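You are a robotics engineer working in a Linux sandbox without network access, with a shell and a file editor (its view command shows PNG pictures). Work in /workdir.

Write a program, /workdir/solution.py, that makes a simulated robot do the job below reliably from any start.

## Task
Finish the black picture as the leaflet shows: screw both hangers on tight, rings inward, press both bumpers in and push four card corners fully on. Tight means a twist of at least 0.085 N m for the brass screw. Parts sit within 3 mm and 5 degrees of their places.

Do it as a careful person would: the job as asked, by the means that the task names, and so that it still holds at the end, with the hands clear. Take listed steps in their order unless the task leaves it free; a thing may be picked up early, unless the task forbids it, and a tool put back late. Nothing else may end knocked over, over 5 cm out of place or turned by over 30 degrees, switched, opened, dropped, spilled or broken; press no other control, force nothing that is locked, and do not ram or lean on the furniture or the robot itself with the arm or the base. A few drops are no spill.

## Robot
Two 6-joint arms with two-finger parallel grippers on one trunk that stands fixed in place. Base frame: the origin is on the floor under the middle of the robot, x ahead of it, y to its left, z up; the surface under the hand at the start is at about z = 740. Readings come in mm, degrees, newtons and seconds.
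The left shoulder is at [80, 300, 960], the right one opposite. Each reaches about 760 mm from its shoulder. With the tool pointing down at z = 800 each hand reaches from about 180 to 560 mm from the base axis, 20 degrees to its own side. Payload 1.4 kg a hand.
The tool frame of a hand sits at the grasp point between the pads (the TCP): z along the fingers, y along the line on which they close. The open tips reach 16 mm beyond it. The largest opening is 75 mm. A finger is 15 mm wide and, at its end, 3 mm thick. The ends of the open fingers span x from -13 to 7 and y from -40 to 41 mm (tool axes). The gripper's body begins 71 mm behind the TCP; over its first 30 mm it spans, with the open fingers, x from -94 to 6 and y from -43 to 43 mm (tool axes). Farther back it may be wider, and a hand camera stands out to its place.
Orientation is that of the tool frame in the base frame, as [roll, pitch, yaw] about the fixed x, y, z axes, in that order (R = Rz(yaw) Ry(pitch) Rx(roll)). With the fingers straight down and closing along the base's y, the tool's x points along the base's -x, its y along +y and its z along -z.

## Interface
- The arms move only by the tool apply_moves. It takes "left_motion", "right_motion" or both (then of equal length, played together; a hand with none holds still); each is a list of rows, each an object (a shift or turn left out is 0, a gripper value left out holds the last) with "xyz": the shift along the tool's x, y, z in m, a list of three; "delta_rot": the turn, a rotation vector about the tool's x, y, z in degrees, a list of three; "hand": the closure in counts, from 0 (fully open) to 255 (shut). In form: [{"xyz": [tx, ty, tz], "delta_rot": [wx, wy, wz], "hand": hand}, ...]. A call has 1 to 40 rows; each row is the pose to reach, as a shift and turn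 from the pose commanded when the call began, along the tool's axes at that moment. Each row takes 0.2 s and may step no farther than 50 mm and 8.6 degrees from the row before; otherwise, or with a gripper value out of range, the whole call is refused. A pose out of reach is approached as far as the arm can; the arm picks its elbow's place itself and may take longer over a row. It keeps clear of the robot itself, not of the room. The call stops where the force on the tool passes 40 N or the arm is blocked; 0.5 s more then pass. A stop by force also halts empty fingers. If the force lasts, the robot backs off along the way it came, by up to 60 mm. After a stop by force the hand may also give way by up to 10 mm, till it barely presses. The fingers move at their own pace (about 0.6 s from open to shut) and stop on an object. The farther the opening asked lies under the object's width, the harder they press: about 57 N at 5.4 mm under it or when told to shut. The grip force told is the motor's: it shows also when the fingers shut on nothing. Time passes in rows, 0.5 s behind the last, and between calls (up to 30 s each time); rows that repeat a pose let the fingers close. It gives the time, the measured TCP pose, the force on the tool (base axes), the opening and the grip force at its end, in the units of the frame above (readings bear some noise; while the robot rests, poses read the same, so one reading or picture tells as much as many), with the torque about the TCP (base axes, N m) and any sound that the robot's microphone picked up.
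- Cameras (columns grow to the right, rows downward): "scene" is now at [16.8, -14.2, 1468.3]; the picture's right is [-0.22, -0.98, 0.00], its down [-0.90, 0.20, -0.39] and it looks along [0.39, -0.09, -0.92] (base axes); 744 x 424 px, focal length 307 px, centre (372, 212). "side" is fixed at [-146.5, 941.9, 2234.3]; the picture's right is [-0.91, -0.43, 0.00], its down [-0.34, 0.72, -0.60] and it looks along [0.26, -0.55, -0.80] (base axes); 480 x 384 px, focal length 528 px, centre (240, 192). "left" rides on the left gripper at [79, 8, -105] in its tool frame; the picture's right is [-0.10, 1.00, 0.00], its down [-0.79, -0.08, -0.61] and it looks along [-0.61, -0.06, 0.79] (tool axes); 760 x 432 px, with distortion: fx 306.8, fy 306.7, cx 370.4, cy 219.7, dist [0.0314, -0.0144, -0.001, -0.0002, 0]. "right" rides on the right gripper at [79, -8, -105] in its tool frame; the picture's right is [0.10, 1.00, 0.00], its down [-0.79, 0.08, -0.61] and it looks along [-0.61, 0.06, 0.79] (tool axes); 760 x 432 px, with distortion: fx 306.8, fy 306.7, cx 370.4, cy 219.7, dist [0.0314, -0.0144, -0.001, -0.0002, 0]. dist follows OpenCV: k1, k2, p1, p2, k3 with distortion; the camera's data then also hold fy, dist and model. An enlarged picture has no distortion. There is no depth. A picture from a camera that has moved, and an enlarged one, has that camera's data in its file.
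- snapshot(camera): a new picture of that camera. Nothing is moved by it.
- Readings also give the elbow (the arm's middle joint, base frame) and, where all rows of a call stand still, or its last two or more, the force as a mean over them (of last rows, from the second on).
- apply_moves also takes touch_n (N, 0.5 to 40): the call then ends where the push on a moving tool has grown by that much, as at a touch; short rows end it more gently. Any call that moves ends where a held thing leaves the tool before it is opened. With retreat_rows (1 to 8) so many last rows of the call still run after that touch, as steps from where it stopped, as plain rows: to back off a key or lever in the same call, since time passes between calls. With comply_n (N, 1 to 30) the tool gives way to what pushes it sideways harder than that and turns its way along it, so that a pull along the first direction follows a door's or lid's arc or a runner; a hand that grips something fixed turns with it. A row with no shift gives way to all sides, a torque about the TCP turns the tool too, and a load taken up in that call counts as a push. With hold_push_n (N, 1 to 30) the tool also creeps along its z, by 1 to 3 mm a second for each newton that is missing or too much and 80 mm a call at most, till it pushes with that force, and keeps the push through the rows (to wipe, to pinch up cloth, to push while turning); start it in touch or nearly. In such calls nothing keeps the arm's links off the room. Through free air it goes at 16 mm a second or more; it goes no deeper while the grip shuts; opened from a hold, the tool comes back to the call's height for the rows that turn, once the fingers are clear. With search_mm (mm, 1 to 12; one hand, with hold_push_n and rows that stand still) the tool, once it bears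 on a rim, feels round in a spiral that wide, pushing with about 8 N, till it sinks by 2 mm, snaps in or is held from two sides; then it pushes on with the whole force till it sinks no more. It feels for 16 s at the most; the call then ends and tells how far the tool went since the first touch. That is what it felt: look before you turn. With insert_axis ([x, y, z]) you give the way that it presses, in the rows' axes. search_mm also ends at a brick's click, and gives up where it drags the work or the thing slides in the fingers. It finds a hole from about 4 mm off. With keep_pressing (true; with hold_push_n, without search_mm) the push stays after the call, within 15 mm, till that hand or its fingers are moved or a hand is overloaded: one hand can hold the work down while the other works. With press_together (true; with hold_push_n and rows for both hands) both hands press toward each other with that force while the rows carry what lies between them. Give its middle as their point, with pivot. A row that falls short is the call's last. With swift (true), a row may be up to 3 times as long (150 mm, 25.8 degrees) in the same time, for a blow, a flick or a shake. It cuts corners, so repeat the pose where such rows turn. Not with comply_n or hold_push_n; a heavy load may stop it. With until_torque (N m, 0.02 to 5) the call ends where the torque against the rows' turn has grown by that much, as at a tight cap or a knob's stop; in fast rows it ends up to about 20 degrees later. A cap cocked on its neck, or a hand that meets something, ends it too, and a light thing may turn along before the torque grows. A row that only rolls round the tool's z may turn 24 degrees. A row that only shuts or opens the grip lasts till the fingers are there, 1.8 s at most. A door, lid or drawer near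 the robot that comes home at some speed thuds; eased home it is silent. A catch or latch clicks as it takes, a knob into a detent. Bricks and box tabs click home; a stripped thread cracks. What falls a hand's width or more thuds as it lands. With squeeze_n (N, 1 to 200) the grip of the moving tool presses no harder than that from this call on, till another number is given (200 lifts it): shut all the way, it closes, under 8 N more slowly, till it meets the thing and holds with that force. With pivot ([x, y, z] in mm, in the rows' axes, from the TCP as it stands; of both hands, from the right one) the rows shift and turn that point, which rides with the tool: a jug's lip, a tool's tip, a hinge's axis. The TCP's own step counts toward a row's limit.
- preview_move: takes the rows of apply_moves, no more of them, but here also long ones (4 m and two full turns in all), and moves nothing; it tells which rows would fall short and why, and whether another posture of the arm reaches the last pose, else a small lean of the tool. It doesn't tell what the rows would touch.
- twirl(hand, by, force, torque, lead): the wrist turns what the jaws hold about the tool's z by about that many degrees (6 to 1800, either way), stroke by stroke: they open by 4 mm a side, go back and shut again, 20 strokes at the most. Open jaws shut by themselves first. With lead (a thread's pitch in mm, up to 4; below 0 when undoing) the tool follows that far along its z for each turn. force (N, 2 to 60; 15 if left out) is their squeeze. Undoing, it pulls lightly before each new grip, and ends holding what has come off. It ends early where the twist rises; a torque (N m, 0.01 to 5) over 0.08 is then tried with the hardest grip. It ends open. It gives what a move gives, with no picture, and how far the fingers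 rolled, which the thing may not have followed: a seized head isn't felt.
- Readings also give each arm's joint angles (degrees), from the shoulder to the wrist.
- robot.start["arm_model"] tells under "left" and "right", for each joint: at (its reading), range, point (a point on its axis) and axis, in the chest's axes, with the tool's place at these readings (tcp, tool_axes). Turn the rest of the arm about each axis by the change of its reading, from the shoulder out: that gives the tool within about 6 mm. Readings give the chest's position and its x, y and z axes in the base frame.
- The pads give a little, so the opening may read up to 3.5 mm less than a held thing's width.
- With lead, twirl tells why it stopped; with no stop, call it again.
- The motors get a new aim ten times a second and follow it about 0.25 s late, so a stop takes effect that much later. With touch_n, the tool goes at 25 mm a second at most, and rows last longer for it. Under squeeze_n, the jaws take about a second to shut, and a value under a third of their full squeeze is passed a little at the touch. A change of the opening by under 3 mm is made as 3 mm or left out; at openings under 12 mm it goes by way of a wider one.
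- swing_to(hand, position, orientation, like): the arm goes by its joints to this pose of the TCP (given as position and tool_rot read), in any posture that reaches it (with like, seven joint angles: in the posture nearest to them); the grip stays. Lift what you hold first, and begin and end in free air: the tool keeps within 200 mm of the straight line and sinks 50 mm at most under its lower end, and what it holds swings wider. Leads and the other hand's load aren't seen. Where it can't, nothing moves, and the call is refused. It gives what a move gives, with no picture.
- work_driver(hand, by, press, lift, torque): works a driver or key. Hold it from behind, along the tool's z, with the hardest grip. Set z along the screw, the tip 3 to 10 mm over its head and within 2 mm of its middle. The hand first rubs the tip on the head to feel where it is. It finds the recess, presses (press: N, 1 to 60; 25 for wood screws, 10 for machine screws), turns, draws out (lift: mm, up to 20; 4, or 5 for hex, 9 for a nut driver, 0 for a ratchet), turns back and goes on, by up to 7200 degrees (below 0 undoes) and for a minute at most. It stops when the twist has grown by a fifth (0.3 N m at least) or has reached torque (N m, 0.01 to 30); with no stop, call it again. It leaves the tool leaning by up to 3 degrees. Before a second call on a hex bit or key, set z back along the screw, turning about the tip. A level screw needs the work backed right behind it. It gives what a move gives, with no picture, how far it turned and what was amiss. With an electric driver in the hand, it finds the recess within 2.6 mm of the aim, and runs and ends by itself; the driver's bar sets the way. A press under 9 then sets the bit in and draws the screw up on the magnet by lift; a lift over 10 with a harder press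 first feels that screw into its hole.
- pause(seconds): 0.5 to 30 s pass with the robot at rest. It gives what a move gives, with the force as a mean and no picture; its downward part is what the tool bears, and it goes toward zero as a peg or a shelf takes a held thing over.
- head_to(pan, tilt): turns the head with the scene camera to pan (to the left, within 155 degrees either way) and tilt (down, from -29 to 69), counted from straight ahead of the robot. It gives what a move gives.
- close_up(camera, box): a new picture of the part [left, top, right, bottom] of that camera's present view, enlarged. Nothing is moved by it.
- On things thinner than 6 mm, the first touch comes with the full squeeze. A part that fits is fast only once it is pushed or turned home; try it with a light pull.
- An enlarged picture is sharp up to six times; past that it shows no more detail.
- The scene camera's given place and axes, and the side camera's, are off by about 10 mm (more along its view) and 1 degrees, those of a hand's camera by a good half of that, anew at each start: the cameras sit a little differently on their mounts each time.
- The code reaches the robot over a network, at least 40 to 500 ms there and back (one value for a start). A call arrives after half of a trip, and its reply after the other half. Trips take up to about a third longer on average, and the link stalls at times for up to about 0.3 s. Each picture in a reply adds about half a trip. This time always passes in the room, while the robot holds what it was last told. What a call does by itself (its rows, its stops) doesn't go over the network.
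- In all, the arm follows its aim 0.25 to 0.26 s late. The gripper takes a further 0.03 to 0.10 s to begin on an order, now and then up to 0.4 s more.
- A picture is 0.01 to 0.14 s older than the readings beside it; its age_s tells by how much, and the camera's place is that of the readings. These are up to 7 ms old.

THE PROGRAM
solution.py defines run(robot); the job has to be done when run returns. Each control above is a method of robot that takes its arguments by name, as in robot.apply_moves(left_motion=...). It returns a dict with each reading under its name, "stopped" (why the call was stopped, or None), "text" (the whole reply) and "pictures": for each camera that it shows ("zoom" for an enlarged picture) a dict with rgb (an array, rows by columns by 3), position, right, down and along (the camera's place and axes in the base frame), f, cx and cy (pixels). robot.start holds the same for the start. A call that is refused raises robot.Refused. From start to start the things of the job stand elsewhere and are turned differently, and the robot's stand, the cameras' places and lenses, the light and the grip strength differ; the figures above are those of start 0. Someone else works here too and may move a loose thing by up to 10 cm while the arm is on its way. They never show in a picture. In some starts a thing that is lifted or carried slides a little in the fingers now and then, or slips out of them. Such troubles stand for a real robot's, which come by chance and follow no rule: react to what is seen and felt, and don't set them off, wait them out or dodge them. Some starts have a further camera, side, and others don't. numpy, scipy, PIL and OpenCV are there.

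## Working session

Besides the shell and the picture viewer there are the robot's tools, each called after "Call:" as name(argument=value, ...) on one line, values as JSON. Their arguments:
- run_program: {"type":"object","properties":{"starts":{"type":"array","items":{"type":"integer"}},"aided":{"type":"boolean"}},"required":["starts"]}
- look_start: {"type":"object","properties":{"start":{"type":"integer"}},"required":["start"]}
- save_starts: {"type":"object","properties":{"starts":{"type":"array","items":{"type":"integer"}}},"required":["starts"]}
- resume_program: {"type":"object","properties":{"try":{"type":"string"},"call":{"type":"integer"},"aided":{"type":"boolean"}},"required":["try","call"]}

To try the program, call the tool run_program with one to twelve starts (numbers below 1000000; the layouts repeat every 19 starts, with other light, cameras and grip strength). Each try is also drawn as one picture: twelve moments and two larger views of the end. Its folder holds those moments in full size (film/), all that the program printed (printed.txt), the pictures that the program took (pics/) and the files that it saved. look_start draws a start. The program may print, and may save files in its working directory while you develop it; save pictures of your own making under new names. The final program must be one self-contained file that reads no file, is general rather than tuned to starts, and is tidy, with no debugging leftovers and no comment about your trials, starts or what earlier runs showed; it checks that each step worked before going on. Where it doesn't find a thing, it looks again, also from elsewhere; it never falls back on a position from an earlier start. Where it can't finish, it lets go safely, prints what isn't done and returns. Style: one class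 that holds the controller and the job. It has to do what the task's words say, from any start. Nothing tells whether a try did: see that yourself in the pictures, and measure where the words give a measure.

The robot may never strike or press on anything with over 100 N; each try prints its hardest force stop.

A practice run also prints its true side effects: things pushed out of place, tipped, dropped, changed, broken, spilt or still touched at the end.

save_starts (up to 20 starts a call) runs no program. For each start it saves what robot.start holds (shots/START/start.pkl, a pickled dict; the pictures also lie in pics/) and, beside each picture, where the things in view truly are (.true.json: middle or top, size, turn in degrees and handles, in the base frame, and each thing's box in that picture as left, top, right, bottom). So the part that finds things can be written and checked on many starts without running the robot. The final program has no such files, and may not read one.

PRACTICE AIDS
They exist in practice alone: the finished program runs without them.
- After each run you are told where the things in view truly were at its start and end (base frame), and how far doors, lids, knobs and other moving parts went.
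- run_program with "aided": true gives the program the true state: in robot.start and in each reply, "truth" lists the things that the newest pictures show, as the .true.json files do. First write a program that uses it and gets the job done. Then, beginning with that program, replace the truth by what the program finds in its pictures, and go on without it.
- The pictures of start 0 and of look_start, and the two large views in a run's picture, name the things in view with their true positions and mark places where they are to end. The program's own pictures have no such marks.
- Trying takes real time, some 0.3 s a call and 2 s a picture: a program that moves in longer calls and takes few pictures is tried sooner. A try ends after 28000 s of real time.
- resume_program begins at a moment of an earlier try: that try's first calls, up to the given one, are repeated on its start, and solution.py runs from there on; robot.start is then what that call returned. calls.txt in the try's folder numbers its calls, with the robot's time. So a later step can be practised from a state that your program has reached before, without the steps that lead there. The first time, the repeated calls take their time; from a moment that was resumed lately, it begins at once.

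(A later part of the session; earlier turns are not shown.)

```bash
cd /workdir && cat src/c_vision.py src/d_motion.py
```

```text
# ---------------------------------------------------------------- pictures

def view_of(picture, pose):
    """A picture together with the pose of the camera that took it."""
    return Record(image=picture['rgb'].astype(np.float32), pose=pose, hidden=np.zeros(picture['rgb'].shape[:2], np.uint8),
                  focal=np.array([picture['f'], picture.get('fy', picture['f'])], float),
                  centre=np.array([picture['cx'], picture['cy']], float) - 0.5,
                  distortion=np.array(picture.get('dist', np.zeros(5)), float))


def project(view, points):
    local = (points - view.pose[:3, 3]) @ view.pose[:3, :3]
    x, y = np.moveaxis(local[..., :2] / np.maximum(local[..., 2:], 1), -1, 0)
    k1, k2, p1, p2, _ = view.distortion
    square = np.minimum(x * x + y * y, 2.6)
    gain = 1 + k1 * square + k2 * square**2
    bent = [x * gain + 2 * p1 * x * y + p2 * (square + 2 * x * x),
            y * gain + 2 * p2 * x * y + p1 * (square + 2 * y * y)]
    return np.stack(bent, -1) * view.focal + view.centre


def rays(view, pixels):
    flat = (np.reshape(pixels, (-1, 1, 2)) - view.centre) / view.focal
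    flat = cv2.undistortPoints(flat, np.eye(3), view.distortion).reshape(-1, 2)
    return unit(np.c_[flat, np.ones(len(flat))] @ view.pose[:3, :3].T)


def on_level(view, pixels, z):
    """Where the pixels' rays meet the level z."""
    along = rays(view, pixels)
    return view.pose[:3, 3] + along * ((z - view.pose[2, 3]) / along[:, 2])[:, None]


def in_picture(view, pixels, margin=0.0):
    size = np.array(view.image.shape[1::-1])
    return ((pixels >= margin) & (pixels <= size - 1 - margin)).all(-1)


def sample(image, pixels):
    pixels = pixels.astype(np.float32)
    return cv2.remap(image, pixels[..., 0], pixels[..., 1], cv2.INTER_LINEAR, borderMode=cv2.BORDER_REPLICATE)


def blur(image, sigma):
    return cv2.GaussianBlur(image, (0, 0), sigma)


def aimed_view(view, point, reach, grain):
    """The view as by a camera aimed at the point, at grain mm a pixel."""
    along = point - view.pose[:3, 3]
    right = unit(np.cross(view.pose[:3, 1], along))
    axes = np.c_[right, np.cross(unit(along), right), unit(along)]
    half, focal = int(reach / grain), norm(along) / grain
    row, column = np.mgrid[-half:half + 1, -half:half + 1]
    pixels = project(view, view.pose[:3, 3] + np.dstack([column, row, np.full(row.shape, focal)]) @ axes.T)
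    image = sample(blur(view.image, max(0.3, 0.45 * view.focal[0] / focal)), pixels)
    return Record(image=image, pose=pose_of(view.pose[:3, 3], axes), focal=np.full(2, focal),
                  centre=np.full(2, float(half)), distortion=np.zeros(5), hidden=~in_view(view, pixels))


def outline(view, model, pose, coarseness=1.0):
    """Points of the model's outline in this view, their outward normals in the picture and their shades.

    A shade of 1 says that the inside is the brighter side, -1 the darker, 0 either.
    """
    starts, ends, owners, shades, hulls = [], [], [], [], []
    for index, piece in enumerate(model.pieces):
        pixels = project(view, carry(pose, piece))
        order = cv2.convexHull(pixels.astype(np.float32), returnPoints=False).ravel()
        hulls.append(pixels[order])
        starts.append(piece[order])
        ends.append(piece[np.roll(order, -1)])
        owners += [index] * len(order)
        shades += [0] * len(order)
    eye = carry(inverse(pose), view.pose[:3, 3])
    for loop, shade in model.loops:
        if unit(np.cross(loop[1] - loop[0], loop[2] - loop[1])) @ unit(eye - loop[0]) > 0.1:
            starts.append(np.roll(loop, -1, 0))
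            ends.append(loop)
            owners += [-1] * len(loop)
            shades += [shade] * len(loop)
    if not starts:
        return np.zeros((0, 3)), np.zeros((0, 2)), np.zeros(0)
    starts, ends, owners = np.vstack(starts), np.vstack(ends), np.array(owners)
    lengths = norm(np.cross(ends - starts, unit(starts - eye))) / (model.pitch * coarseness)
    lengths = np.maximum(lengths, np.where(owners < 0, 1 / coarseness, 1e-6))
    marks = np.arange(0.5, lengths.sum())
    edge = np.searchsorted(np.cumsum(lengths), marks)
    left = (np.cumsum(lengths)[edge] - marks) / lengths[edge]
    points = ends[edge] + (starts - ends)[edge] * left[:, None]
    tangents = unit(project(view, carry(pose, ends)) - project(view, carry(pose, starts)))[edge]
    normals = tangents[:, ::-1] * (1, -1)
    beyond = project(view, carry(pose, points)) + normals * 0.2 * view.focal[0] / norm(eye)
    free = np.ones(len(points), bool)
    for index, hull in enumerate(hulls):
        outward = (np.roll(hull, -1, 0) - hull)[:, ::-1] * (1, -1)
        covered = (beyond @ outward.T < (hull * outward).sum(1)).all(1)
        free &= ~covered | (owners[edge] == index) | (owners[edge] < 0)
    return points[free], normals[free], np.array(shades)[edge][free]


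def hide(view, pieces, rim=2):
    """Marks what the convex pieces cover in the view as not to be trusted."""
    for piece in pieces:
        hull = cv2.convexHull(np.clip(project(view, piece), -1e4, 1e4).astype(np.int32))
        cv2.fillConvexPoly(view.hidden, hull, 1)
        cv2.polylines(view.hidden, [hull], True, 1, max(1, 2 * rim))


def in_view(view, pixels):
    """Which of the pixels lie in the picture and are not hidden."""
    inside = in_picture(view, pixels, 3)
    column, row = np.rint(pixels * inside[..., None]).astype(int).T
    return inside & (view.hidden[row, column].T == 0)


def edge_field(image, faint=2.5):
    """Edge directions as complex numbers of the doubled angle, near 1 in size at clear edges."""
    smooth = blur(image, 0.7)
    slope = (cv2.Sobel(smooth, -1, 1, 0) + 1j * cv2.Sobel(smooth, -1, 0, 1)) / 8
    return (slope**2).sum(2) / ((np.abs(slope)**2).sum(2) + faint**2)


def search(view, model, poses, reach, grain, keep=4):
    """Slides each pose up to reach over its level; gives the best matches as (score, pose)."""
    centre = np.mean([carry(pose, model.middle) for pose in poses], 0)
    near = aimed_view(view, centre, reach + 1.5 * model.radius + 8 * grain, grain)
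    field = (edge_field(near.image, 6.0) * ~near.hidden).astype(np.complex64)
    span = int(reach / grain)
    windows = np.lib.stride_tricks.sliding_window_view(field, (2 * span + 1, 2 * span + 1))
    matches = []
    for pose in poses:
        points, normals, _ = outline(near, model, pose, 1.6)
        if len(points) < 8:
            continue
        corner = np.clip(np.rint(project(near, carry(pose, points))).astype(int) - span, 0, len(windows) - 1)
        wanted = ((normals[:, 0] - 1j * normals[:, 1])**2).astype(np.complex64)
        scores = np.tensordot(wanted, windows[corner[:, 1], corner[:, 0]], 1).real / len(points)
        row, column = np.unravel_index(scores.argmax(), scores.shape)
        middle = carry(pose, model.middle)
        found = on_level(near, project(near, middle) + (column - span, row - span), middle[2])[0]
        matches.append((float(scores.max()), shift(*(found - middle)) @ pose))
    return sorted(matches, key=lambda match: -match[0])[:keep]


def likeness(view, model, pose):
    """How well the model, so posed, accounts for the picture (0 to 1), and the colour inside it."""
    near = aimed_view(view, carry(pose, model.middle), 1.3 * model.radius + 3, model.pitch / 2)
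    points, normals, _ = outline(near, model, pose)
    field = edge_field(near.image, 6.0) * ~near.hidden
    column, row = np.rint(project(near, carry(pose, points)) + normals * [[[-0.7]], [[0.7]]]).astype(int).T
    agreement = (field[row, column].T * (normals[:, 0] - 1j * normals[:, 1])**2).real.max(0).mean()
    shown, near.hidden = ~near.hidden, np.zeros(field.shape, np.uint8)
    hide(near, [carry(pose, piece) for piece in model.pieces], 0)
    inside = near.image[(near.hidden > 0) & shown]
    return agreement, np.median(inside, axis=0) if len(inside) else np.zeros(3)


def nearest_edges(view, pixels, normals, shades, reach):
    """How far along each normal the likeliest edge lies, and how clear it is (0 to 1)."""
    steps = np.arange(-np.ceil(reach) - 1.5, np.ceil(reach) + 1.6, 0.5)
    line = pixels[:, None] + normals[:, None] * steps[:, None]
    side = normals[:, None, ::-1] * (1, -1)
    strips = [sample(view.image, line + side * k) for k in (-1.2, 0, 1.2)]
    profile = sum(strips) / 3
    across = norm(profile[:, 4:] + profile[:, 3:-1] - profile[:, 1:-3] - profile[:, :-4]) / 3
    along = norm(strips[2] - strips[0])[:, 2:-2] / 2.4
    before, here, after = across[:, :-2], across[:, 1:-1], across[:, 2:]
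    clear = np.clip((here**2 - along[:, 1:-1]**2) / (here**2 + along[:, 1:-1]**2 + 9), 0, 1)
    merit = clear * np.sqrt(here) * np.exp(-(steps[3:-3] / reach)**2) * ((here >= before) & (here > after))
    merit *= (profile[:, 5:-1] - profile[:, 1:-5]).sum(2) * shades[:, None] <= 0
    best = np.arange(len(pixels)), merit.argmax(1)
    curve = np.minimum(before[best] + after[best] - 2 * here[best], -1e-6)
    offsets = steps[3:-3][best[1]] + np.clip((before[best] - after[best]) / curve / 4, -0.3, 0.3)
    return offsets, clear[best] * (merit[best] > 0)


def align(view, model, pose, doubt, reaches):
    """Fits the model's outline to the edges in the view.

    The doubt is the covariance of the pose as stepped() moves it; the reaches
    are the search widths in pixels. Gives the pose, its new doubt and the
    share of the outline that lies on clear edges.
    """
    prior, firmness, score = pose, inverse(doubt), 0.0
    for reach in reaches:
        points, normals, shades = outline(view, model, pose)
        pixels = project(view, carry(pose, points))
        seen = in_view(view, pixels)
        if seen.sum() < 12:
            return Record(pose=prior, doubt=inverse(firmness), score=0.0, seen=0.0)
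        points, normals, pixels = points[seen], normals[seen], pixels[seen]
        offsets, clear = nearest_edges(view, pixels, normals, shades[seen], reach)
        world = carry(pose, points)
        motions = [axis for axis in np.eye(3)] + [np.radians(np.cross(axis, world - pose[:3, 3])) for axis in np.eye(3)]
        slopes = np.array([((project(view, world + 0.01 * motion) - pixels) * normals).sum(1) * 100
                           for motion in motions]).T
        step, drift = np.zeros(6), gap(pose, prior)
        for width in np.maximum(np.array([1, 0.5, 0.25, 0.15]) * reach, 0.6):
            weights = clear / (1 + ((offsets - slopes @ step) / width)**2)**2 / (2 * width)**2
            doubt = inverse(slopes.T * weights @ slopes + firmness)
            step = doubt @ (slopes.T @ (weights * offsets) - firmness @ drift)
        pose = stepped(pose, step)
        score = np.mean(clear * np.exp(-((offsets - slopes @ step) / 1.5)**2))
    return Record(pose=pose, doubt=doubt, score=score, seen=seen.mean())


def merge(pose, doubt, fit, eye, scatter=0.25):
    """Weighs a pose against a fit seen from the eye, whose depth is little sure. Gives the pose and its doubt."""
    sight = np.r_[fit.pose[:3, 3] - eye, 0, 0, 0]
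    noise = fit.doubt + spread(*[scatter] * 3, 0.5, 0.5, 0.5) + np.outer(sight, sight) * 0.012**2
    gain = doubt @ inverse(doubt + noise)
    return stepped(pose, gain @ gap(fit.pose, pose)), doubt - gain @ doubt


def spread(*sigmas):
    return np.diag(np.square(np.array(sigmas, float)))


def whitener(doubt):
    return inverse(np.linalg.cholesky(doubt))


def plan_view(view, z, low, high, grain):
    """The level z as seen from above, with the place of each pixel."""
    x, y = np.meshgrid(np.arange(low[0], high[0], grain), np.arange(low[1], high[1], grain))
    places = np.dstack([x, y, np.full(x.shape, z)])
    pixels = project(view, places)
    return sample(view.image, pixels) * in_picture(view, pixels)[..., None], places


def tints(image):
    """How much redder than green, and how much greener than blue, each pixel is."""
    red, green, blue = np.moveaxis(np.log(image + 8), -1, 0)
    return red - green, green - blue


def patches(mask, opening=0, least=1):
    """The pixels (column, row) of each patch of the mask, the largest first."""
    mask = mask.astype(np.uint8)
    if opening:
        mask = cv2.morphologyEx(mask, cv2.MORPH_OPEN, np.ones((opening, opening), np.uint8))
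    _, labels, stats, _ = cv2.connectedComponentsWithStats(mask)
    return [np.argwhere(labels == label)[:, ::-1] for label in 1 + np.argsort(-stats[1:, 4]) if stats[label, 4] >= least]


def match_pattern(plan, places, pattern, yaws):
    """The score and pose at which a pattern of shaded rectangles fits a plan view best."""
    grain = places[0, 1, 0] - places[0, 0, 0]
    half = int((np.abs(pattern).max() + 25) / grain)
    y, x = np.mgrid[-half:half + 1, -half:half + 1] * grain
    matches = []
    for yaw in yaws:
        local = (x + 1j * y) * np.exp(-1j * np.radians(yaw))
        template = np.zeros(x.shape, np.float32)
        for near, far, width, shade in pattern:
            template[(local.real > near) & (local.real < far) & (np.abs(local.imag) < width)] = shade
        _, score, _, (column, row) = cv2.minMaxLoc(cv2.matchTemplate(plan, blur(template, 0.8), cv2.TM_CCOEFF_NORMED))
        matches.append((score, shift(*places[row + half, column + half]) @ turn('z', yaw)))
    return max(matches, key=lambda match: match[0])


ARM_SCATTER = spread(0.35, 0.35, 0.3, 0.12, 0.12, 0.15)


class PictureFitter:
    """The robot's controller and the job."""

    def __init__(self, robot):
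        self.robot = robot
        self.reply = robot.start
        self.arms = [self.new_arm('right', -1), self.new_arm('left', 1)]
        self.lenses = dict(robot.start['pictures'])
        self.boxes = {}
        self.parts = []
        self.picture = None
        self.scene_pose = None
        self.random = np.random.default_rng(0)
        self.take_in(robot.start)

    # ------------------------------------------------------------ readings

    def new_arm(self, name, side):
        picture = self.robot.start['pictures'].get(name) or self.robot.snapshot(camera=name)['pictures'][name]
        read = self.read_pose(name)
        return Record(name=name, side=side, mount=inverse(read) @ self.given_pose(picture),
                      faults=FAULT_MEAN.copy(), sightings=[], finger_sighting=None, calibrated=False,
                      aim=arm_joints(side, read), slack=np.zeros(6), stiction=STICTION.copy(), held=None, grip=None,
                      weight=0.0)

    @staticmethod
    def given_pose(picture):
        return pose_of(picture['position'], np.c_[picture['right'], picture['down'], picture['along']])

    def read_pose(self, name):
        axes = Rotation.from_euler('xyz', self.reply[name + '_tool_rot'], degrees=True).as_matrix()
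        return pose_of(self.reply[name + '_position'], axes)

    def take_in(self, reply):
        self.reply = reply
        for arm in self.arms:
            arm.joints = arm_joints(arm.side, self.read_pose(arm.name))
            arm.opening = reply[arm.name + '_grip_width']
            arm.force = np.array(reply[arm.name + '_contact_force'])

    def other(self, arm):
        return self.arms[arm is self.arms[0]]

    def tool(self, arm, joints=None, faults=None, slack=0.0):
        """Where the tool truly is at these joint readings, by default the present ones."""
        faults = arm.faults if faults is None else faults
        if joints is None:
            joints, slack = arm.joints, arm.slack[0]
        true = joints + joint_errors(arm.side, faults, joints, slack)
        return foot_pose(arm.side, faults) @ arm_frames(arm.side, true)[0]

    def camera(self, arm):
        """The true pose of the hand's camera in tool axes."""
        return arm.mount @ twist(arm.faults[MOUNT])

    def joints_for(self, arm, tool):
        """The joint readings at which the tool truly has this pose."""
        true = arm_joints(arm.side, inverse(foot_pose(arm.side, arm.faults)) @ tool)
        return true - joint_errors(arm.side, arm.faults, true - joint_errors(arm.side, arm.faults, true))

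    # ------------------------------------------------------------ free space

    def set_box(self, name, pose, low, high):
        low, high = np.array(low, float), np.array(high, float)
        self.boxes[name] = (inverse(pose @ shift(*(low + high) / 2)), (high - low) / 2)

    @staticmethod
    def box_distance(box, points):
        beyond = np.abs(points @ box[0][:3, :3].T + box[0][:3, 3]) - box[1]
        outside = np.maximum(beyond, 0)
        deepest = np.maximum(np.maximum(beyond[..., 0], beyond[..., 1]), beyond[..., 2])
        return np.sqrt(np.einsum('...i,...i', outside, outside)) + np.minimum(deepest, 0)

    @staticmethod
    def limit_margin(joints):
        return np.minimum(joints - JOINT_LOW, JOINT_HIGH - joints).min(-1)

    def spheres(self, arm, joints, opening=None):
        """Centres and radii of spheres over the hand, the wrist and, as the last seven, the forearm."""
        tool, _, elbow, wrist = arm_frames(arm.side, joints + joint_errors(arm.side, arm.faults, joints))
        hand = hand_spheres(arm.side, arm.opening if opening is None else opening)
        motors = np.array([(0, 0, 0, 48), (45, 0, -35, 38), (55, 0, -WRIST, 42)])
        forearm = np.linspace(elbow, wrist[..., :3, 3], 7, endpoint=False, axis=-2)
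        centres = np.concatenate([carry(tool, hand[:, :3]), carry(wrist, motors[:, :3]), forearm], -2)
        return centres, np.r_[hand[:, 3], motors[:, 3], 55, 50, np.full(5, 42)]

    def obstacles(self, ignore=()):
        """The boxes round everything known, but for the named things."""
        boxes = [box for name, box in self.boxes.items() if name not in ignore]
        for part in self.parts:
            if part.name not in ignore and part.pose is not None and not any(arm.held is part for arm in self.arms):
                for points in filter(len, (part.model.pieces[0], np.vstack([np.zeros((0, 3))] + part.model.pieces[1:]))):
                    axes = part.pose @ RING_PLANE if part.model is HANGER and len(points) > 8 else part.pose
                    local = carry(inverse(axes) @ part.pose, points)
                    boxes.append((inverse(axes @ shift(*(local.min(0) + local.max(0)) / 2)), np.ptp(local, axis=0) / 2))
        return boxes

    def clearance(self, arm, joints, opening=None, ignore=(), loaded=False, fine=False):
        """For each row of joints, how far the arm keeps from everything known; below 0 it doesn't fit.

        For fine work, the fingertips' distances count several times.
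        """
        joints = np.atleast_2d(joints)
        result = np.full(len(joints), -99.0)
        valid = np.flatnonzero(self.limit_margin(joints) > 0)
        if len(valid) == 0:
            return result
        joints = joints[valid]
        centres, radii = self.spheres(arm, joints, opening)
        room = (self.box_distance(SHELF, centres) - radii).min(1)
        _, shoulder, elbow, _ = arm_frames(arm.side, joints)
        bulk = np.flatnonzero(radii[:-7] > 9)
        for point in [shoulder - (0, 0, 55), *np.linspace(shoulder, elbow, 5)]:
            room = np.minimum(room, (norm(centres[:, bulk] - point[:, None]) - radii[bulk] - 48).min(1))
        bulk = np.flatnonzero(radii > 9)
        for point, radius in zip(*self.spheres(self.other(arm), self.other(arm).joints)):
            if radius > 25:
                room = np.minimum(room, (norm(centres[:, bulk] - point) - radii[bulk] - radius - 45).min(1))
        centres = carry(foot_pose(arm.side, arm.faults), centres)
        if loaded and arm.held:
            load = arm.held.model.few
            centres = np.concatenate([centres, carry(self.tool(arm, joints) @ arm.grip, load)], 1)
            radii = np.r_[radii, np.ones(len(load))]
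        gain = np.clip(20 / radii, 1, 8) if fine else 1
        for box in self.obstacles(ignore):
            near = np.flatnonzero(self.box_distance(box, centres[:, [0, 46, 52, 58, -1]]).min(1) < 170)
            if len(near):
                room[near] = np.minimum(room[near], ((self.box_distance(box, centres[near]) - radii) * gain).min(1))
        result[valid] = room
        return result

    def in_sight(self, eyes, point, ignore=(), margin=3):
        """Which of the eyes see the point past everything known."""
        line = np.linspace(point + 12 * unit(eyes - point), eyes, 40, axis=-2)
        boxes = [SHELF] + [box for name, box in self.boxes.items() if name not in ignore]
        return np.min([self.box_distance(box, line).min(-1) for box in boxes], 0) > margin

    def plan_path(self, arm, goal):
        """Joint waypoints from here to the goal that keep well clear of everything known."""
        ends = np.clip([arm.joints, goal], JOINT_LOW + 0.1, JOINT_HIGH - 0.1)
        end_tools = self.tool(arm, ends)
        end_room = self.clearance(arm, ends, loaded=True)
        random = np.random.default_rng(0)
        for margin, count in ((18, 60), (12, 200), (5, 400)):
            margin += 0 if arm.calibrated else 25
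            lifted = self.joints_for(arm, shift(z=np.array([25.0, 60, 120]))[:, None] @ end_tools).reshape(-1, 6)
            drawn = self.joints_for(arm, end_tools @ shift(z=np.array([-40.0, -100]))[:, None]).reshape(-1, 6)
            between = ends[0] + (ends[1] - ends[0]) * random.random((count, 6))
            between += random.normal((0, -12, 0, 0, 0, 0), (15, 25, 30, 30, 20, 20), (count, 6)) * random.random((count, 1))
            nodes = np.vstack([lifted, drawn, between])
            free = (self.limit_margin(nodes) > 2) & (self.clearance(arm, nodes, loaded=True) > margin)
            nodes = np.vstack([ends, nodes[free]])
            cost = norm((nodes[:, None] - nodes) * (1.3, 1.2, 1, 1, 1, 1)) + 5
            cost[np.diag_indices(len(nodes))] = 0
            passed = set()
            for _ in range(400):
                before = dijkstra(cost, indices=0, return_predecessors=True)[1]
                route = [1]
                while route[0] > 0:
                    route.insert(0, before[route[0]])
                if route[0] < 0:
                    break
                legs = [leg for leg in zip(route, route[1:]) if leg not in passed]
                if not legs:
                    return nodes[route]
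                a, b = legs[-1]
                leg = np.linspace(nodes[a], nodes[b], int(cost[a, b] / 2.5) + 2)
                away = norm(self.tool(arm, leg)[:, None, :3, 3] - end_tools[:, :3, 3])
                wanted = np.minimum(margin, (end_room - 1.5 + 0.12 * away).min(1))
                if (self.clearance(arm, leg, loaded=True) >= wanted).all():
                    passed.add((a, b))
                else:
                    cost[a, b] = cost[b, a] = 0
        return None

    # ------------------------------------------------------------ moving

    def send(self, arm, aims, opening=None, **options):
        """Plays joint aims as rows. Tells whether they all ran."""
        aims = np.clip(aims, JOINT_LOW + 0.3, JOINT_HIGH - 0.3)
        for first in range(0, len(aims), 40):
            batch = aims[first:first + 40]
            poses = inverse(arm_frames(arm.side, arm.aim)[0]) @ arm_frames(arm.side, batch)[0]
            rows = [{'xyz': (step[:3] / 1000).tolist(), 'delta_rot': step[3:].tolist()}
                    for step in gap(poses, np.eye(4)).round(4)]
            if opening is not None:
                rows[0]['hand'] = round(255 * (1 - opening / FULL_OPENING))
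            self.take_in(self.robot.apply_moves(**{arm.name + '_motion': rows}, **options))
            if self.reply['stopped'] or 'out of reach' in self.reply['text']:
                arm.aim, arm.slack = arm.joints, np.zeros(6)
                return False
            arm.aim = batch[-1]
        return True

    def rows_along(self, arm, waypoints, stride):
        """Joint rows along the waypoints that start and end gently, stride mm apart at the most."""
        fine = np.vstack([np.linspace(a, b, 30) for a, b in zip(waypoints, waypoints[1:])])
        poses = arm_frames(arm.side, fine)[0]
        steps = gap(poses[1:], poses[:-1])
        spent = np.r_[0, np.cumsum(np.maximum(norm(steps[:, :3]) / stride, norm(steps[:, 3:]) / min(7, stride / 2)))]
        ease = min(0.4, spent[-1] / 4)
        marks = np.linspace(ease, spent[-1] - ease, int(np.ceil(spent[-1] - 2 * ease)) + 1)
        marks = np.r_[marks, spent[-1]] if spent[-1] > 1 else spent[-1:]
        return np.array([np.interp(marks, spent, column) for column in fine.T]).T

    @staticmethod
    def droop(arm, joints):
        """By how much the joints must aim beyond their place to bear the load in the hand."""
        if not arm.weight:
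            return 0.0
        return force_torques(arm.side, joints, carry(arm.grip, arm.held.model.middle), (0, 0, arm.weight)) / STIFFNESS

    def push(self, arm, tool, point, force, stride=10.0, hold=0):
        """Aims the joints so that the tool, were it at this pose, would press with the force at its point."""
        joints = self.joints_for(arm, tool)
        aim = (joints + arm.slack * arm.stiction + self.droop(arm, joints)
               + force_torques(arm.side, joints, point, np.array(force, float)) / STIFFNESS)
        return self.send(arm, np.vstack([self.rows_along(arm, [arm.aim, aim], stride)] + [aim] * hold))

    def follow(self, arm, rows, opening=None, touching=False):
        """Takes the joints through the rows, aiming ahead of each joint by its friction."""
        slacks, slack, before = [], arm.slack, arm.joints
        for row in rows:
            slack, before = np.where(np.abs(row - before) > 0.015, np.sign(row - before), slack), row
            slacks.append(slack)
        aims = rows + np.array(slacks) * arm.stiction + self.droop(arm, rows)
        lead_in = self.rows_along(arm, [arm.aim, aims[0]], 40)[:-1]
        reversed_by = slack - arm.slack
        if not self.send(arm, np.vstack([lead_in, aims, aims[-1]]), opening):
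            return False
        arm.slack = slack
        lag = rows[-1] - arm.joints
        if not touching and np.abs(lag).max() < 3:
            arm.stiction = np.clip(arm.stiction + 0.03 * np.clip(lag, -0.4, 0.4) * reversed_by, 0.08, 0.8)
            arm.aim = arm.joints + slack * arm.stiction + self.droop(arm, arm.joints)
        return True

    def travel(self, arm, goal, opening=None):
        """Goes to the joint goal by a free way."""
        path = self.plan_path(arm, goal)
        return path is not None and self.follow(arm, self.rows_along(arm, path, 36 if arm.held else 42), opening)

    def glide(self, arm, *tools, stride=12.0, opening=None, touching=False):
        """Goes in straight lines through the tool poses."""
        tools = [self.tool(arm), *tools]
        poses = [stepped(a, gap(b, a) * share) for a, b in zip(tools, tools[1:]) for share in (0.25, 0.5, 0.75, 1)]
        path = np.vstack([arm.joints, self.joints_for(arm, np.array(poses))])
        return self.follow(arm, self.rows_along(arm, path, stride), opening, touching)

    def settle(self, arm, tool, point, tolerance, weights=(1, 1, 0.4)):
        """Nudges the tool until its point (tool axes) is where it would be at the given pose. Gives the error left."""
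        goal, weights = tool @ shift(*point), np.r_[weights, 0.25, 0.25, 0.25]
        for attempt in range(20):
            error = gap(goal, self.tool(arm) @ shift(*point)) * weights
            if max(norm(error[:3]), 1.5 * norm(error[3:])) < tolerance * (1 + attempt / 16) or attempt == 19:
                return norm(error[:3])
            poses = self.tool(arm, arm.joints + np.vstack([np.zeros(6), 0.1 * np.eye(6)])) @ shift(*point)
            slopes = (gap(poses[1:], poses[0]) * weights * 10).T
            aim = arm.aim + 0.8 * np.linalg.solve(slopes.T @ slopes + 0.08 * np.eye(6), slopes.T @ error)
            if np.abs(aim - arm.joints - self.droop(arm, arm.joints)).max() > 2.5:
                return norm(error[:3])
            self.send(arm, np.array([aim]))

    def nudge(self, arm, step, stride=2.5):
        """Shifts the aim by a small step from where it is."""
        change = self.joints_for(arm, shift(*step) @ self.tool(arm)) - self.joints_for(arm, self.tool(arm))
        return self.send(arm, self.rows_along(arm, [arm.aim, arm.aim + change], stride))

    def set_jaws(self, arm, opening, squeeze=200.0):
        self.send(arm, np.array([arm.aim] * 2), min(opening, FULL_OPENING), squeeze_n=squeeze)

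    def park(self, arm):
        """Folds the arm away, out of the scene camera's view and the other arm's way."""
        rest = np.array([52.0 * arm.side, -22, 112, 84, 0, -20 * arm.side])
        return np.abs(arm.joints - rest).max() < 4 or self.travel(arm, rest) or self.travel(arm, rest)
```

```bash
cd /workdir && cat src/e_look.py src/f_survey.py src/g_plan.py
```

```text
    # ------------------------------------------------------------ cameras

    def look(self, arm=None, points=None):
        """A view from the hand's camera or, with no arm, the scene camera; enlarged round the points."""
        name = arm.name if arm else 'scene'
        pose = self.tool(arm) @ self.camera(arm) if arm else self.scene_pose
        if points is None:
            picture = self.lenses[name] = self.robot.snapshot(camera=name)['pictures'][name]
        else:
            whole = view_of(self.lenses[name], pose)
            pixels, size = project(whole, points), np.array(whole.image.shape[1::-1])
            pixels = np.clip(pixels, 0, size)
            half = size / 2 * np.clip((np.ptp(pixels, axis=0) / size).max(), 1 / 6, 0.95)
            centre = np.clip((pixels.min(0) + pixels.max(0)) / 2, half, size - half)
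            box = np.rint(np.r_[centre - half, centre + half]).astype(int).tolist()
            picture = self.robot.close_up(camera=name, box=box)['pictures']['zoom']
        view = view_of(picture, self.given_pose(picture) if pose is None else pose)
        if arm:
            fingers = [(FINGER + (0, arm.opening / 2, 0)) * (1, sign, 1) for sign in (1, -1)]
            hide(view, [carry(self.tool(arm), piece) for piece in fingers + [PALM]], 2 if arm.finger_sighting else 12)
        return view

    def look_at(self, arm, point, reach):
        return self.look(arm, point + reach * np.vstack([np.eye(3), -np.eye(3), 0.58 * brick(*[(-1, 1)] * 3)]))

    def viewpoints(self, arm, point, distances, rise, ignore=()):
        """Free joint postures at which the hand's camera sees the point, rise degrees above its axis."""
        bearing, slope, roll, distance = (grid.ravel() for grid in np.meshgrid(
            np.arange(-180.0, 180, 20), np.arange(0.0, 66, 13), (-25.0, 0, 25), distances))
        cameras = (shift(*point) @ turn('z', bearing) @ turn('x', 180 - slope) @ turn('z', roll)
                   @ shift(z=-distance) @ turn('x', -rise))
        joints = self.joints_for(arm, cameras @ inverse(self.camera(arm)))
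        good = np.flatnonzero(self.limit_margin(joints) > 5)
        good = good[self.clearance(arm, joints[good]) > (12 if arm.calibrated else 45)]
        good = good[self.in_sight(cameras[good, :3, 3], point, ignore)]
        return joints[good], cameras[good]

    @staticmethod
    def effort(arm, joints):
        return norm(joints - arm.joints)

    # ------------------------------------------------------------ calibration

    def sight_picture(self, arm):
        """Measures where the hand's camera sees the picture, and corrects the arm's model by it."""
        view = self.look(arm, carry(self.picture, 1.1 * PICTURE.points) if arm.sightings else None)
        guesses = [stepped(self.picture, (0, 0, z, 0, 0, yaw)) for z in range(-24, 25, 12) for yaw in range(-9, 10, 3)]
        starts = [self.picture] + [match[1] for match in search(view, PICTURE, guesses, 60, 3.0, 5)]
        fit = max((align(view, PICTURE, start, spread(20, 20, 20, 6, 6, 6), (18, 12, 8, 5, 3, 2)) for start in starts),
                  key=lambda fit: fit.score)
        if fit.score < 0.65 or fit.seen < 0.4:
            return False
        arm.sightings.append(Record(joints=arm.joints, slack=arm.slack[0], seen=inverse(view.pose) @ fit.pose,
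                                    place=self.picture, weight=whitener(fit.doubt + ARM_SCATTER)))
        self.fit_faults(arm)
        return True

    def sight_fingers(self, arm):
        """Measures where the hand's camera sees its own open fingertips."""
        view = self.look(arm, carry(self.tool(arm), brick((-5, 15), (-58, 58), (0, 20))))
        view.pose, view.hidden[:] = arm.mount, 0
        starts = search(view, FINGERS, [shift(z=z) for z in np.arange(-14.0, 15, 2)], 24, 0.5, 3)
        fit = max((align(view, FINGERS, start, spread(8, 8, 8, 1, 1, 1), (8, 5, 3, 2)) for _, start in starts),
                  key=lambda fit: fit.score)
        if fit.score > 0.4:
            arm.finger_sighting = Record(seen=inverse(arm.mount) @ fit.pose,
                                         weight=whitener(fit.doubt + spread(0.05, 0.05, 0.05, 0.7, 1.5, 0.4)))
            self.fit_faults(arm)

    def fit_faults(self, arm):
        joints, slack, seen, place, weight = (np.array([getattr(sighting, key) for sighting in arm.sightings])
                                              for key in ('joints', 'slack', 'seen', 'place', 'weight'))

        def misfit(faults):
            mount = arm.mount @ twist(faults[MOUNT])
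            errors = gap(self.tool(arm, joints, faults, slack) @ mount @ seen, place)
            parts = [np.einsum('nij,nj->ni', weight, errors).ravel(), (faults - FAULT_MEAN) / FAULT_SPREAD]
            if arm.finger_sighting:
                parts.append(arm.finger_sighting.weight @ gap(mount @ arm.finger_sighting.seen, np.eye(4)))
            return np.concatenate(parts)

        arm.faults = least_squares(misfit, arm.faults, x_scale=FAULT_SPREAD, loss='soft_l1', f_scale=2.5,
                                   ftol=1e-4, max_nfev=30).x

    def calibrate(self, arm):
        """Learns the arm's faults from views of the picture in postures as unlike as may be."""
        self.park(self.other(arm))
        visited = []
        for _ in range(12):
            joints, cameras = self.viewpoints(arm, self.picture[:3, 3], (250.0, 310.0), 8)
            if visited:
                novelty = norm((joints[:, None] - visited) * (2, 1.5, 1, 1, 1.5, 0.7)).min(1)
                merit = np.minimum(novelty, 90) - 0.2 * self.effort(arm, joints)
            else:
                merit = -self.effort(arm, joints) - 200 * cameras[:, 2, 2]
            visited.append(joints[merit.argmax()])
            if self.travel(arm, visited[-1], FULL_OPENING) and self.sight_picture(arm) and not arm.finger_sighting:
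                self.sight_fingers(arm)
            arm.calibrated = len(arm.sightings) >= 3 and bool(arm.finger_sighting)
            if len(arm.sightings) >= 6 and arm.calibrated:
                break
        return arm.calibrated

    # ------------------------------------------------------------ the table

    def survey(self):
        """Finds the picture and the large things round it with the scene camera."""
        self.set_box('unknown', np.eye(4), (100, -1500, 0), (1500, 1500, TABLE_Z + 245))
        for arm in self.arms:
            self.park(arm)
        del self.boxes['unknown']
        for pan, tilt in ((-6, 60), (-6, 52), (15, 55), (-25, 55)):
            self.take_in(self.robot.head_to(pan=pan, tilt=tilt))
            self.scene_pose = None
            view = self.look()
            self.scene_pose = view.pose
            if self.find_picture(view) and self.find_furniture(view):
                return True
        return False

    def find_picture(self, view):
        """Finds the picture by its tape. It lies level at a known height, which corrects the camera's pose."""
        plan, places = plan_view(view, PICTURE_Z, (50, -700), (1000, 700), 4)
        score, pose = match_pattern(tints(blur(plan, 0.8))[1], places, PICTURE_PATTERN, range(0, 360, 4))
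        if score < 0.7:
            return False
        pose = align(view, PICTURE, pose, spread(10, 10, 20, 2, 2, 4), (5, 3, 2)).pose
        near = self.look(None, carry(pose, 1.15 * PICTURE.points))
        fit = align(near, PICTURE, pose, spread(5, 5, 10, 1, 1, 1), (6, 3, 2, 2))
        self.picture = shift(*fit.pose[:2, 3], PICTURE_Z) @ turn('z', heading(fit.pose))
        self.scene_pose = view.pose = self.picture @ inverse(fit.pose) @ view.pose
        self.set_box('table', shift(z=TABLE_Z), (0, -1500, -60), (1500, 1500, 0))
        self.set_box('picture', self.picture, (*-PICTURE_HALF, -PICTURE_THICKNESS), (*PICTURE_HALF, 0))
        self.set_box('cradle along', self.picture, (-139, -22, -84), (139, 22, -10))
        self.set_box('cradle across', self.picture, (-22, -114, -84), (22, 114, -10))
        return fit.score > 0.6

    @staticmethod
    def match(view, model, poses, reach, grain):
        """The best fit of a large upright thing near the poses."""
        fits = [align(view, model, pose, spread(8, 8, 2, 0.3, 0.3, 4), (4, 3, 2))
                for _, pose in search(view, model, poses, reach, grain, 3)]
        return max(fits, key=lambda fit: fit.score)

    def find_furniture(self, view):
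        """Finds the two boards, the driver in its block and the leaflet."""
        plan, places = plan_view(view, BOARD_Z, self.picture[:2, 3] - (330, 620), self.picture[:2, 3] + (330, 620), 4)
        red, yellow = tints(blur(plan, 0.8))
        across = carry(inverse(self.picture), places)[..., 1]
        wood = (red > 0.09) & (red < 0.55) & (yellow > 0.4) & (np.abs(across) > 150)
        grey = (yellow < np.median(yellow) - 0.1) & (red > np.median(red)) & (np.abs(across) > 150)
        grey &= np.abs(carry(inverse(self.picture), places)[..., 0]) < 170
        self.boards = []
        for model, mask in ((PARTS_BOARD, wood), (CORNER_BOARD, grey)):
            length, width, _ = model.points.max(0)
            _, pose = match_pattern(mask.astype(np.float32), places, [(-length, length, width, 1)],
                                    heading(self.picture) + np.arange(-30, 31, 3))
            fit = self.match(view, model, pose @ turn('z', np.arange(-6.0, 7, 2)), 40, 2.5)
            if fit.score < 0.35:
                return False
            self.boards.append(fit.pose)
            self.set_box(model.name, fit.pose, model.points.min(0), model.points.max(0))
        self.set_box('rack', self.boards[0], (-21, -94, 0), (9, 79, 7))
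        self.set_box('fence', self.picture, (-600, -900, -200), (800, -590, 800))
        fit = self.match(view, LEAFLET, self.picture @ shift(240, 0, TABLE_Z - PICTURE_Z)
                         @ turn('z', np.arange(-24.0, 25, 2)), 130, 4.0)
        self.set_box('leaflet', fit.pose @ LEAFLET_LEAN, (-4, -220, 0), (60, 220, 308))
        self.leaflet = fit
        return self.find_driver(view)

    def find_driver(self, view):
        red, yellow = tints(blur(view.image, 0.8))
        for patch in patches((red > 0.55) & (yellow > 0.7), 3, 100):
            middle = on_level(view, patch.mean(0), BOARD_Z + 175)[0]
            if norm(middle[:2] - self.boards[0][:2, 3]) < 220:
                break
        else:
            return False
        pose = shift(*middle[:2], self.boards[0][2, 3] + 6) @ turn('z', heading(self.boards[0]))
        near = self.look(None, carry(pose, brick((-50, 50), (-70, 70), (0, 225))))
        self.driver = self.match(near, DRIVER, pose @ turn('z', np.arange(-40.0, 41, 5)), 40, 1.2)
        self.driver.name, self.driver.model = 'driver', DRIVER
        pose = shift(*self.driver.pose[:2, 3], self.boards[0][2, 3]) @ turn('z', heading(self.boards[0]))
        self.block = self.match(near, BLOCK, pose @ turn('z', np.arange(-15.0, 16, 3)), 25, 1.2)
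        self.set_box('block', self.block.pose, BLOCK.points.min(0), BLOCK.points.max(0))
        self.set_box('driver', self.driver.pose, (-26, -24, 60), (26, 24, 222))
        return self.driver.score > 0.3

    # ------------------------------------------------------------ choosing a hold

    def ease(self, arm, tools, opening, ignore=()):
        """How well the arm can take each tool pose: below 0 not at all, from about 1 on with room to spare."""
        joints = self.joints_for(arm, tools)
        least = np.minimum(self.limit_margin(joints) - 2, (joints[:, 2] - 24) * 0.6) / 12
        valid = least > -0.15
        least[valid] = np.minimum(least[valid], self.clearance(arm, joints[valid], opening, ignore, fine=True) / 10)
        strain = 0.08 * (joints[:, 4] / 70)**2 + 0.04 * (joints[:, 5] / 120)**2 + 0.15 * (1 + tools[:, 2, 2])
        return np.minimum(least, 1 + 0.1 * np.clip(least, 0, 2.5) - strain)

    @staticmethod
    def backed(tools, distance):
        """The tool poses drawn back from the work, upward and along the fingers."""
        way = unit((0, 0, 1) - 0.6 * tools[..., :3, 2])
        way = unit(way - (way * tools[..., :3, 1]).sum(-1, keepdims=True) * tools[..., :3, 1])
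        return shift(*np.moveaxis(way * distance, -1, 0)) @ tools

    def hold_ease(self, arm, part, poses, holds, alike=None, play=None):
        """For each pose of the part and each hold, the best ease and its tool pose."""
        alike = part.model.alike if alike is None else alike
        play = part.model.play if play is None else play
        tools = np.reshape(poses, (-1, 1, 1, 4, 4)) @ alike @ inverse(np.array([hold.grip for hold in holds]))[:, None]
        widths, ease = np.array([hold.width for hold in holds])[:, None], np.full(tools.shape[:3], -1.0)
        for width in np.unique(widths):
            some = (widths == width) & (tools[..., 2, 2] < -0.2)
            ease[some] = self.ease(arm, tools[some], width + 2 * play, (part.name,))
            some &= ease > 0
            ease[some] = np.minimum(ease[some], self.ease(arm, self.backed(tools[some], 25), width + 2 * play, (part.name,)))
        return ease.max(2), np.take_along_axis(tools, ease.argmax(2)[..., None, None, None], 2)[:, :, 0]

    def best_moves(self, part, anchors, costs, poses):
        """For each of the poses, the best way to carry the part between it and one of the anchor poses."""
        moves = [Record(merit=-1.0)] * len(poses)
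        for arm in self.arms:
            ease, anchor_tools = self.hold_ease(arm, part, anchors, part.model.holds)
            ease = np.minimum(ease, 1.3) * (1 - np.reshape(costs, (-1, 1)))
            usable = np.flatnonzero(ease.max(0) > 0.05)
            if len(usable) == 0:
                continue
            far_ease, tools = self.hold_ease(arm, part, poses, [part.model.holds[k] for k in usable])
            merit = np.minimum(ease.max(0)[usable], far_ease) * 0.8 + (ease.max(0)[usable] + far_ease) * 0.1
            merit[far_ease < 0.05] = -1
            merit *= 1 - min(0.5, 0.2 * part.setbacks) * self.random.random(merit.shape)
            for index, best in enumerate(merit.argmax(1)):
                if merit[index, best] > max(0, moves[index].merit):
                    anchor = ease[:, usable[best]].argmax()
                    moves[index] = Record(merit=merit[index, best], arm=arm, hold=part.model.holds[usable[best]],
                                          poses=(anchors[anchor], poses[index]),
                                          tools=(anchor_tools[anchor, usable[best]], tools[index, best]))
        return moves

    def free_places(self, part, rest):
        """Poses in which the part could wait on the picture's back, so resting."""
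        model, yaws = part.model, np.arange(0.0, 360, 20)
        reach = PICTURE_HALF - max(20, 0.62 * model.radius)
        spots = [(-1, 0), (-0.4, 0), (0.3, 0), (-0.5, 1), (-0.5, -1), (-1, 1), (-1, -1), (1, 1), (1, -1)]
        if len(model.alike) > 4:
            spots, yaws = spots[1:5], yaws[::2] if abs(rest[2, 2]) < 0.99 else yaws[:1]
        poses = np.vstack([self.picture @ shift(*reach * spot) @ turn('z', yaws) @ rest for spot in spots])
        body = carry(poses, ((model.few[:, None] + model.few) / 2).reshape(-1, 3))
        room = [self.box_distance(box, body).min(1) for box in self.obstacles((part.name, *self.boxes))]
        return poses[np.min(room, 0) > 9] if room else poses

    def next_move(self, part, goals, costs):
        """The move that takes the part to one of the goal poses or, where no hold serves both, toward it."""
        model = part.model
        direct = self.best_moves(part, goals, costs, [part.pose])[0]
        if direct.merit > 0:
            direct.poses, direct.tools, direct.rest = direct.poses[::-1], direct.tools[::-1], None
        if direct.merit > (0.45 if part.relays < 2 else 0):
            return direct
        choices = [(direct.merit + 0.3 * np.sign(direct.merit), direct)]
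        for rest in model.rests[:1 if len(model.alike) < 4 else 2][int(model is BUMPER and part.pose[2, 2] < -0.5):]:
            places = self.free_places(part, rest)
            onward = np.array([move.merit for move in self.best_moves(part, goals, costs, places)])
            for promising in (True, False):
                some = np.argsort(-onward)[:min(30, (onward > 0).sum())] if promising else np.argsort(
                    norm(carry(inverse(self.picture) @ places, model.middle) - (-50, 0, 0)))[:18]
                if len(some) == 0 or (not promising and max(choice[0] for choice in choices) > 0.3):
                    continue
                for tilt, height in itertools.product(model.tilts, (0, 5) if model is HANGER else (0,)):
                    drops = places[some] @ shift(*model.middle) @ tilt @ shift(*-model.middle)
                    drops = shift(z=PICTURE_Z + height - carry(drops, model.points)[..., 2].min(1)) @ drops
                    for index, move in zip(some, self.best_moves(part, [part.pose], [0], drops)):
                        if move.merit > 0:
                            move.rest = places[index]
                            merit = min(move.merit, onward[index]) if promising else 0.25 * move.merit
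                            choices.append((merit * (1 if np.trace(tilt) > 3.999 and not height else 0.8), move))
        return max(choices, key=lambda choice: choice[0])[1]
```

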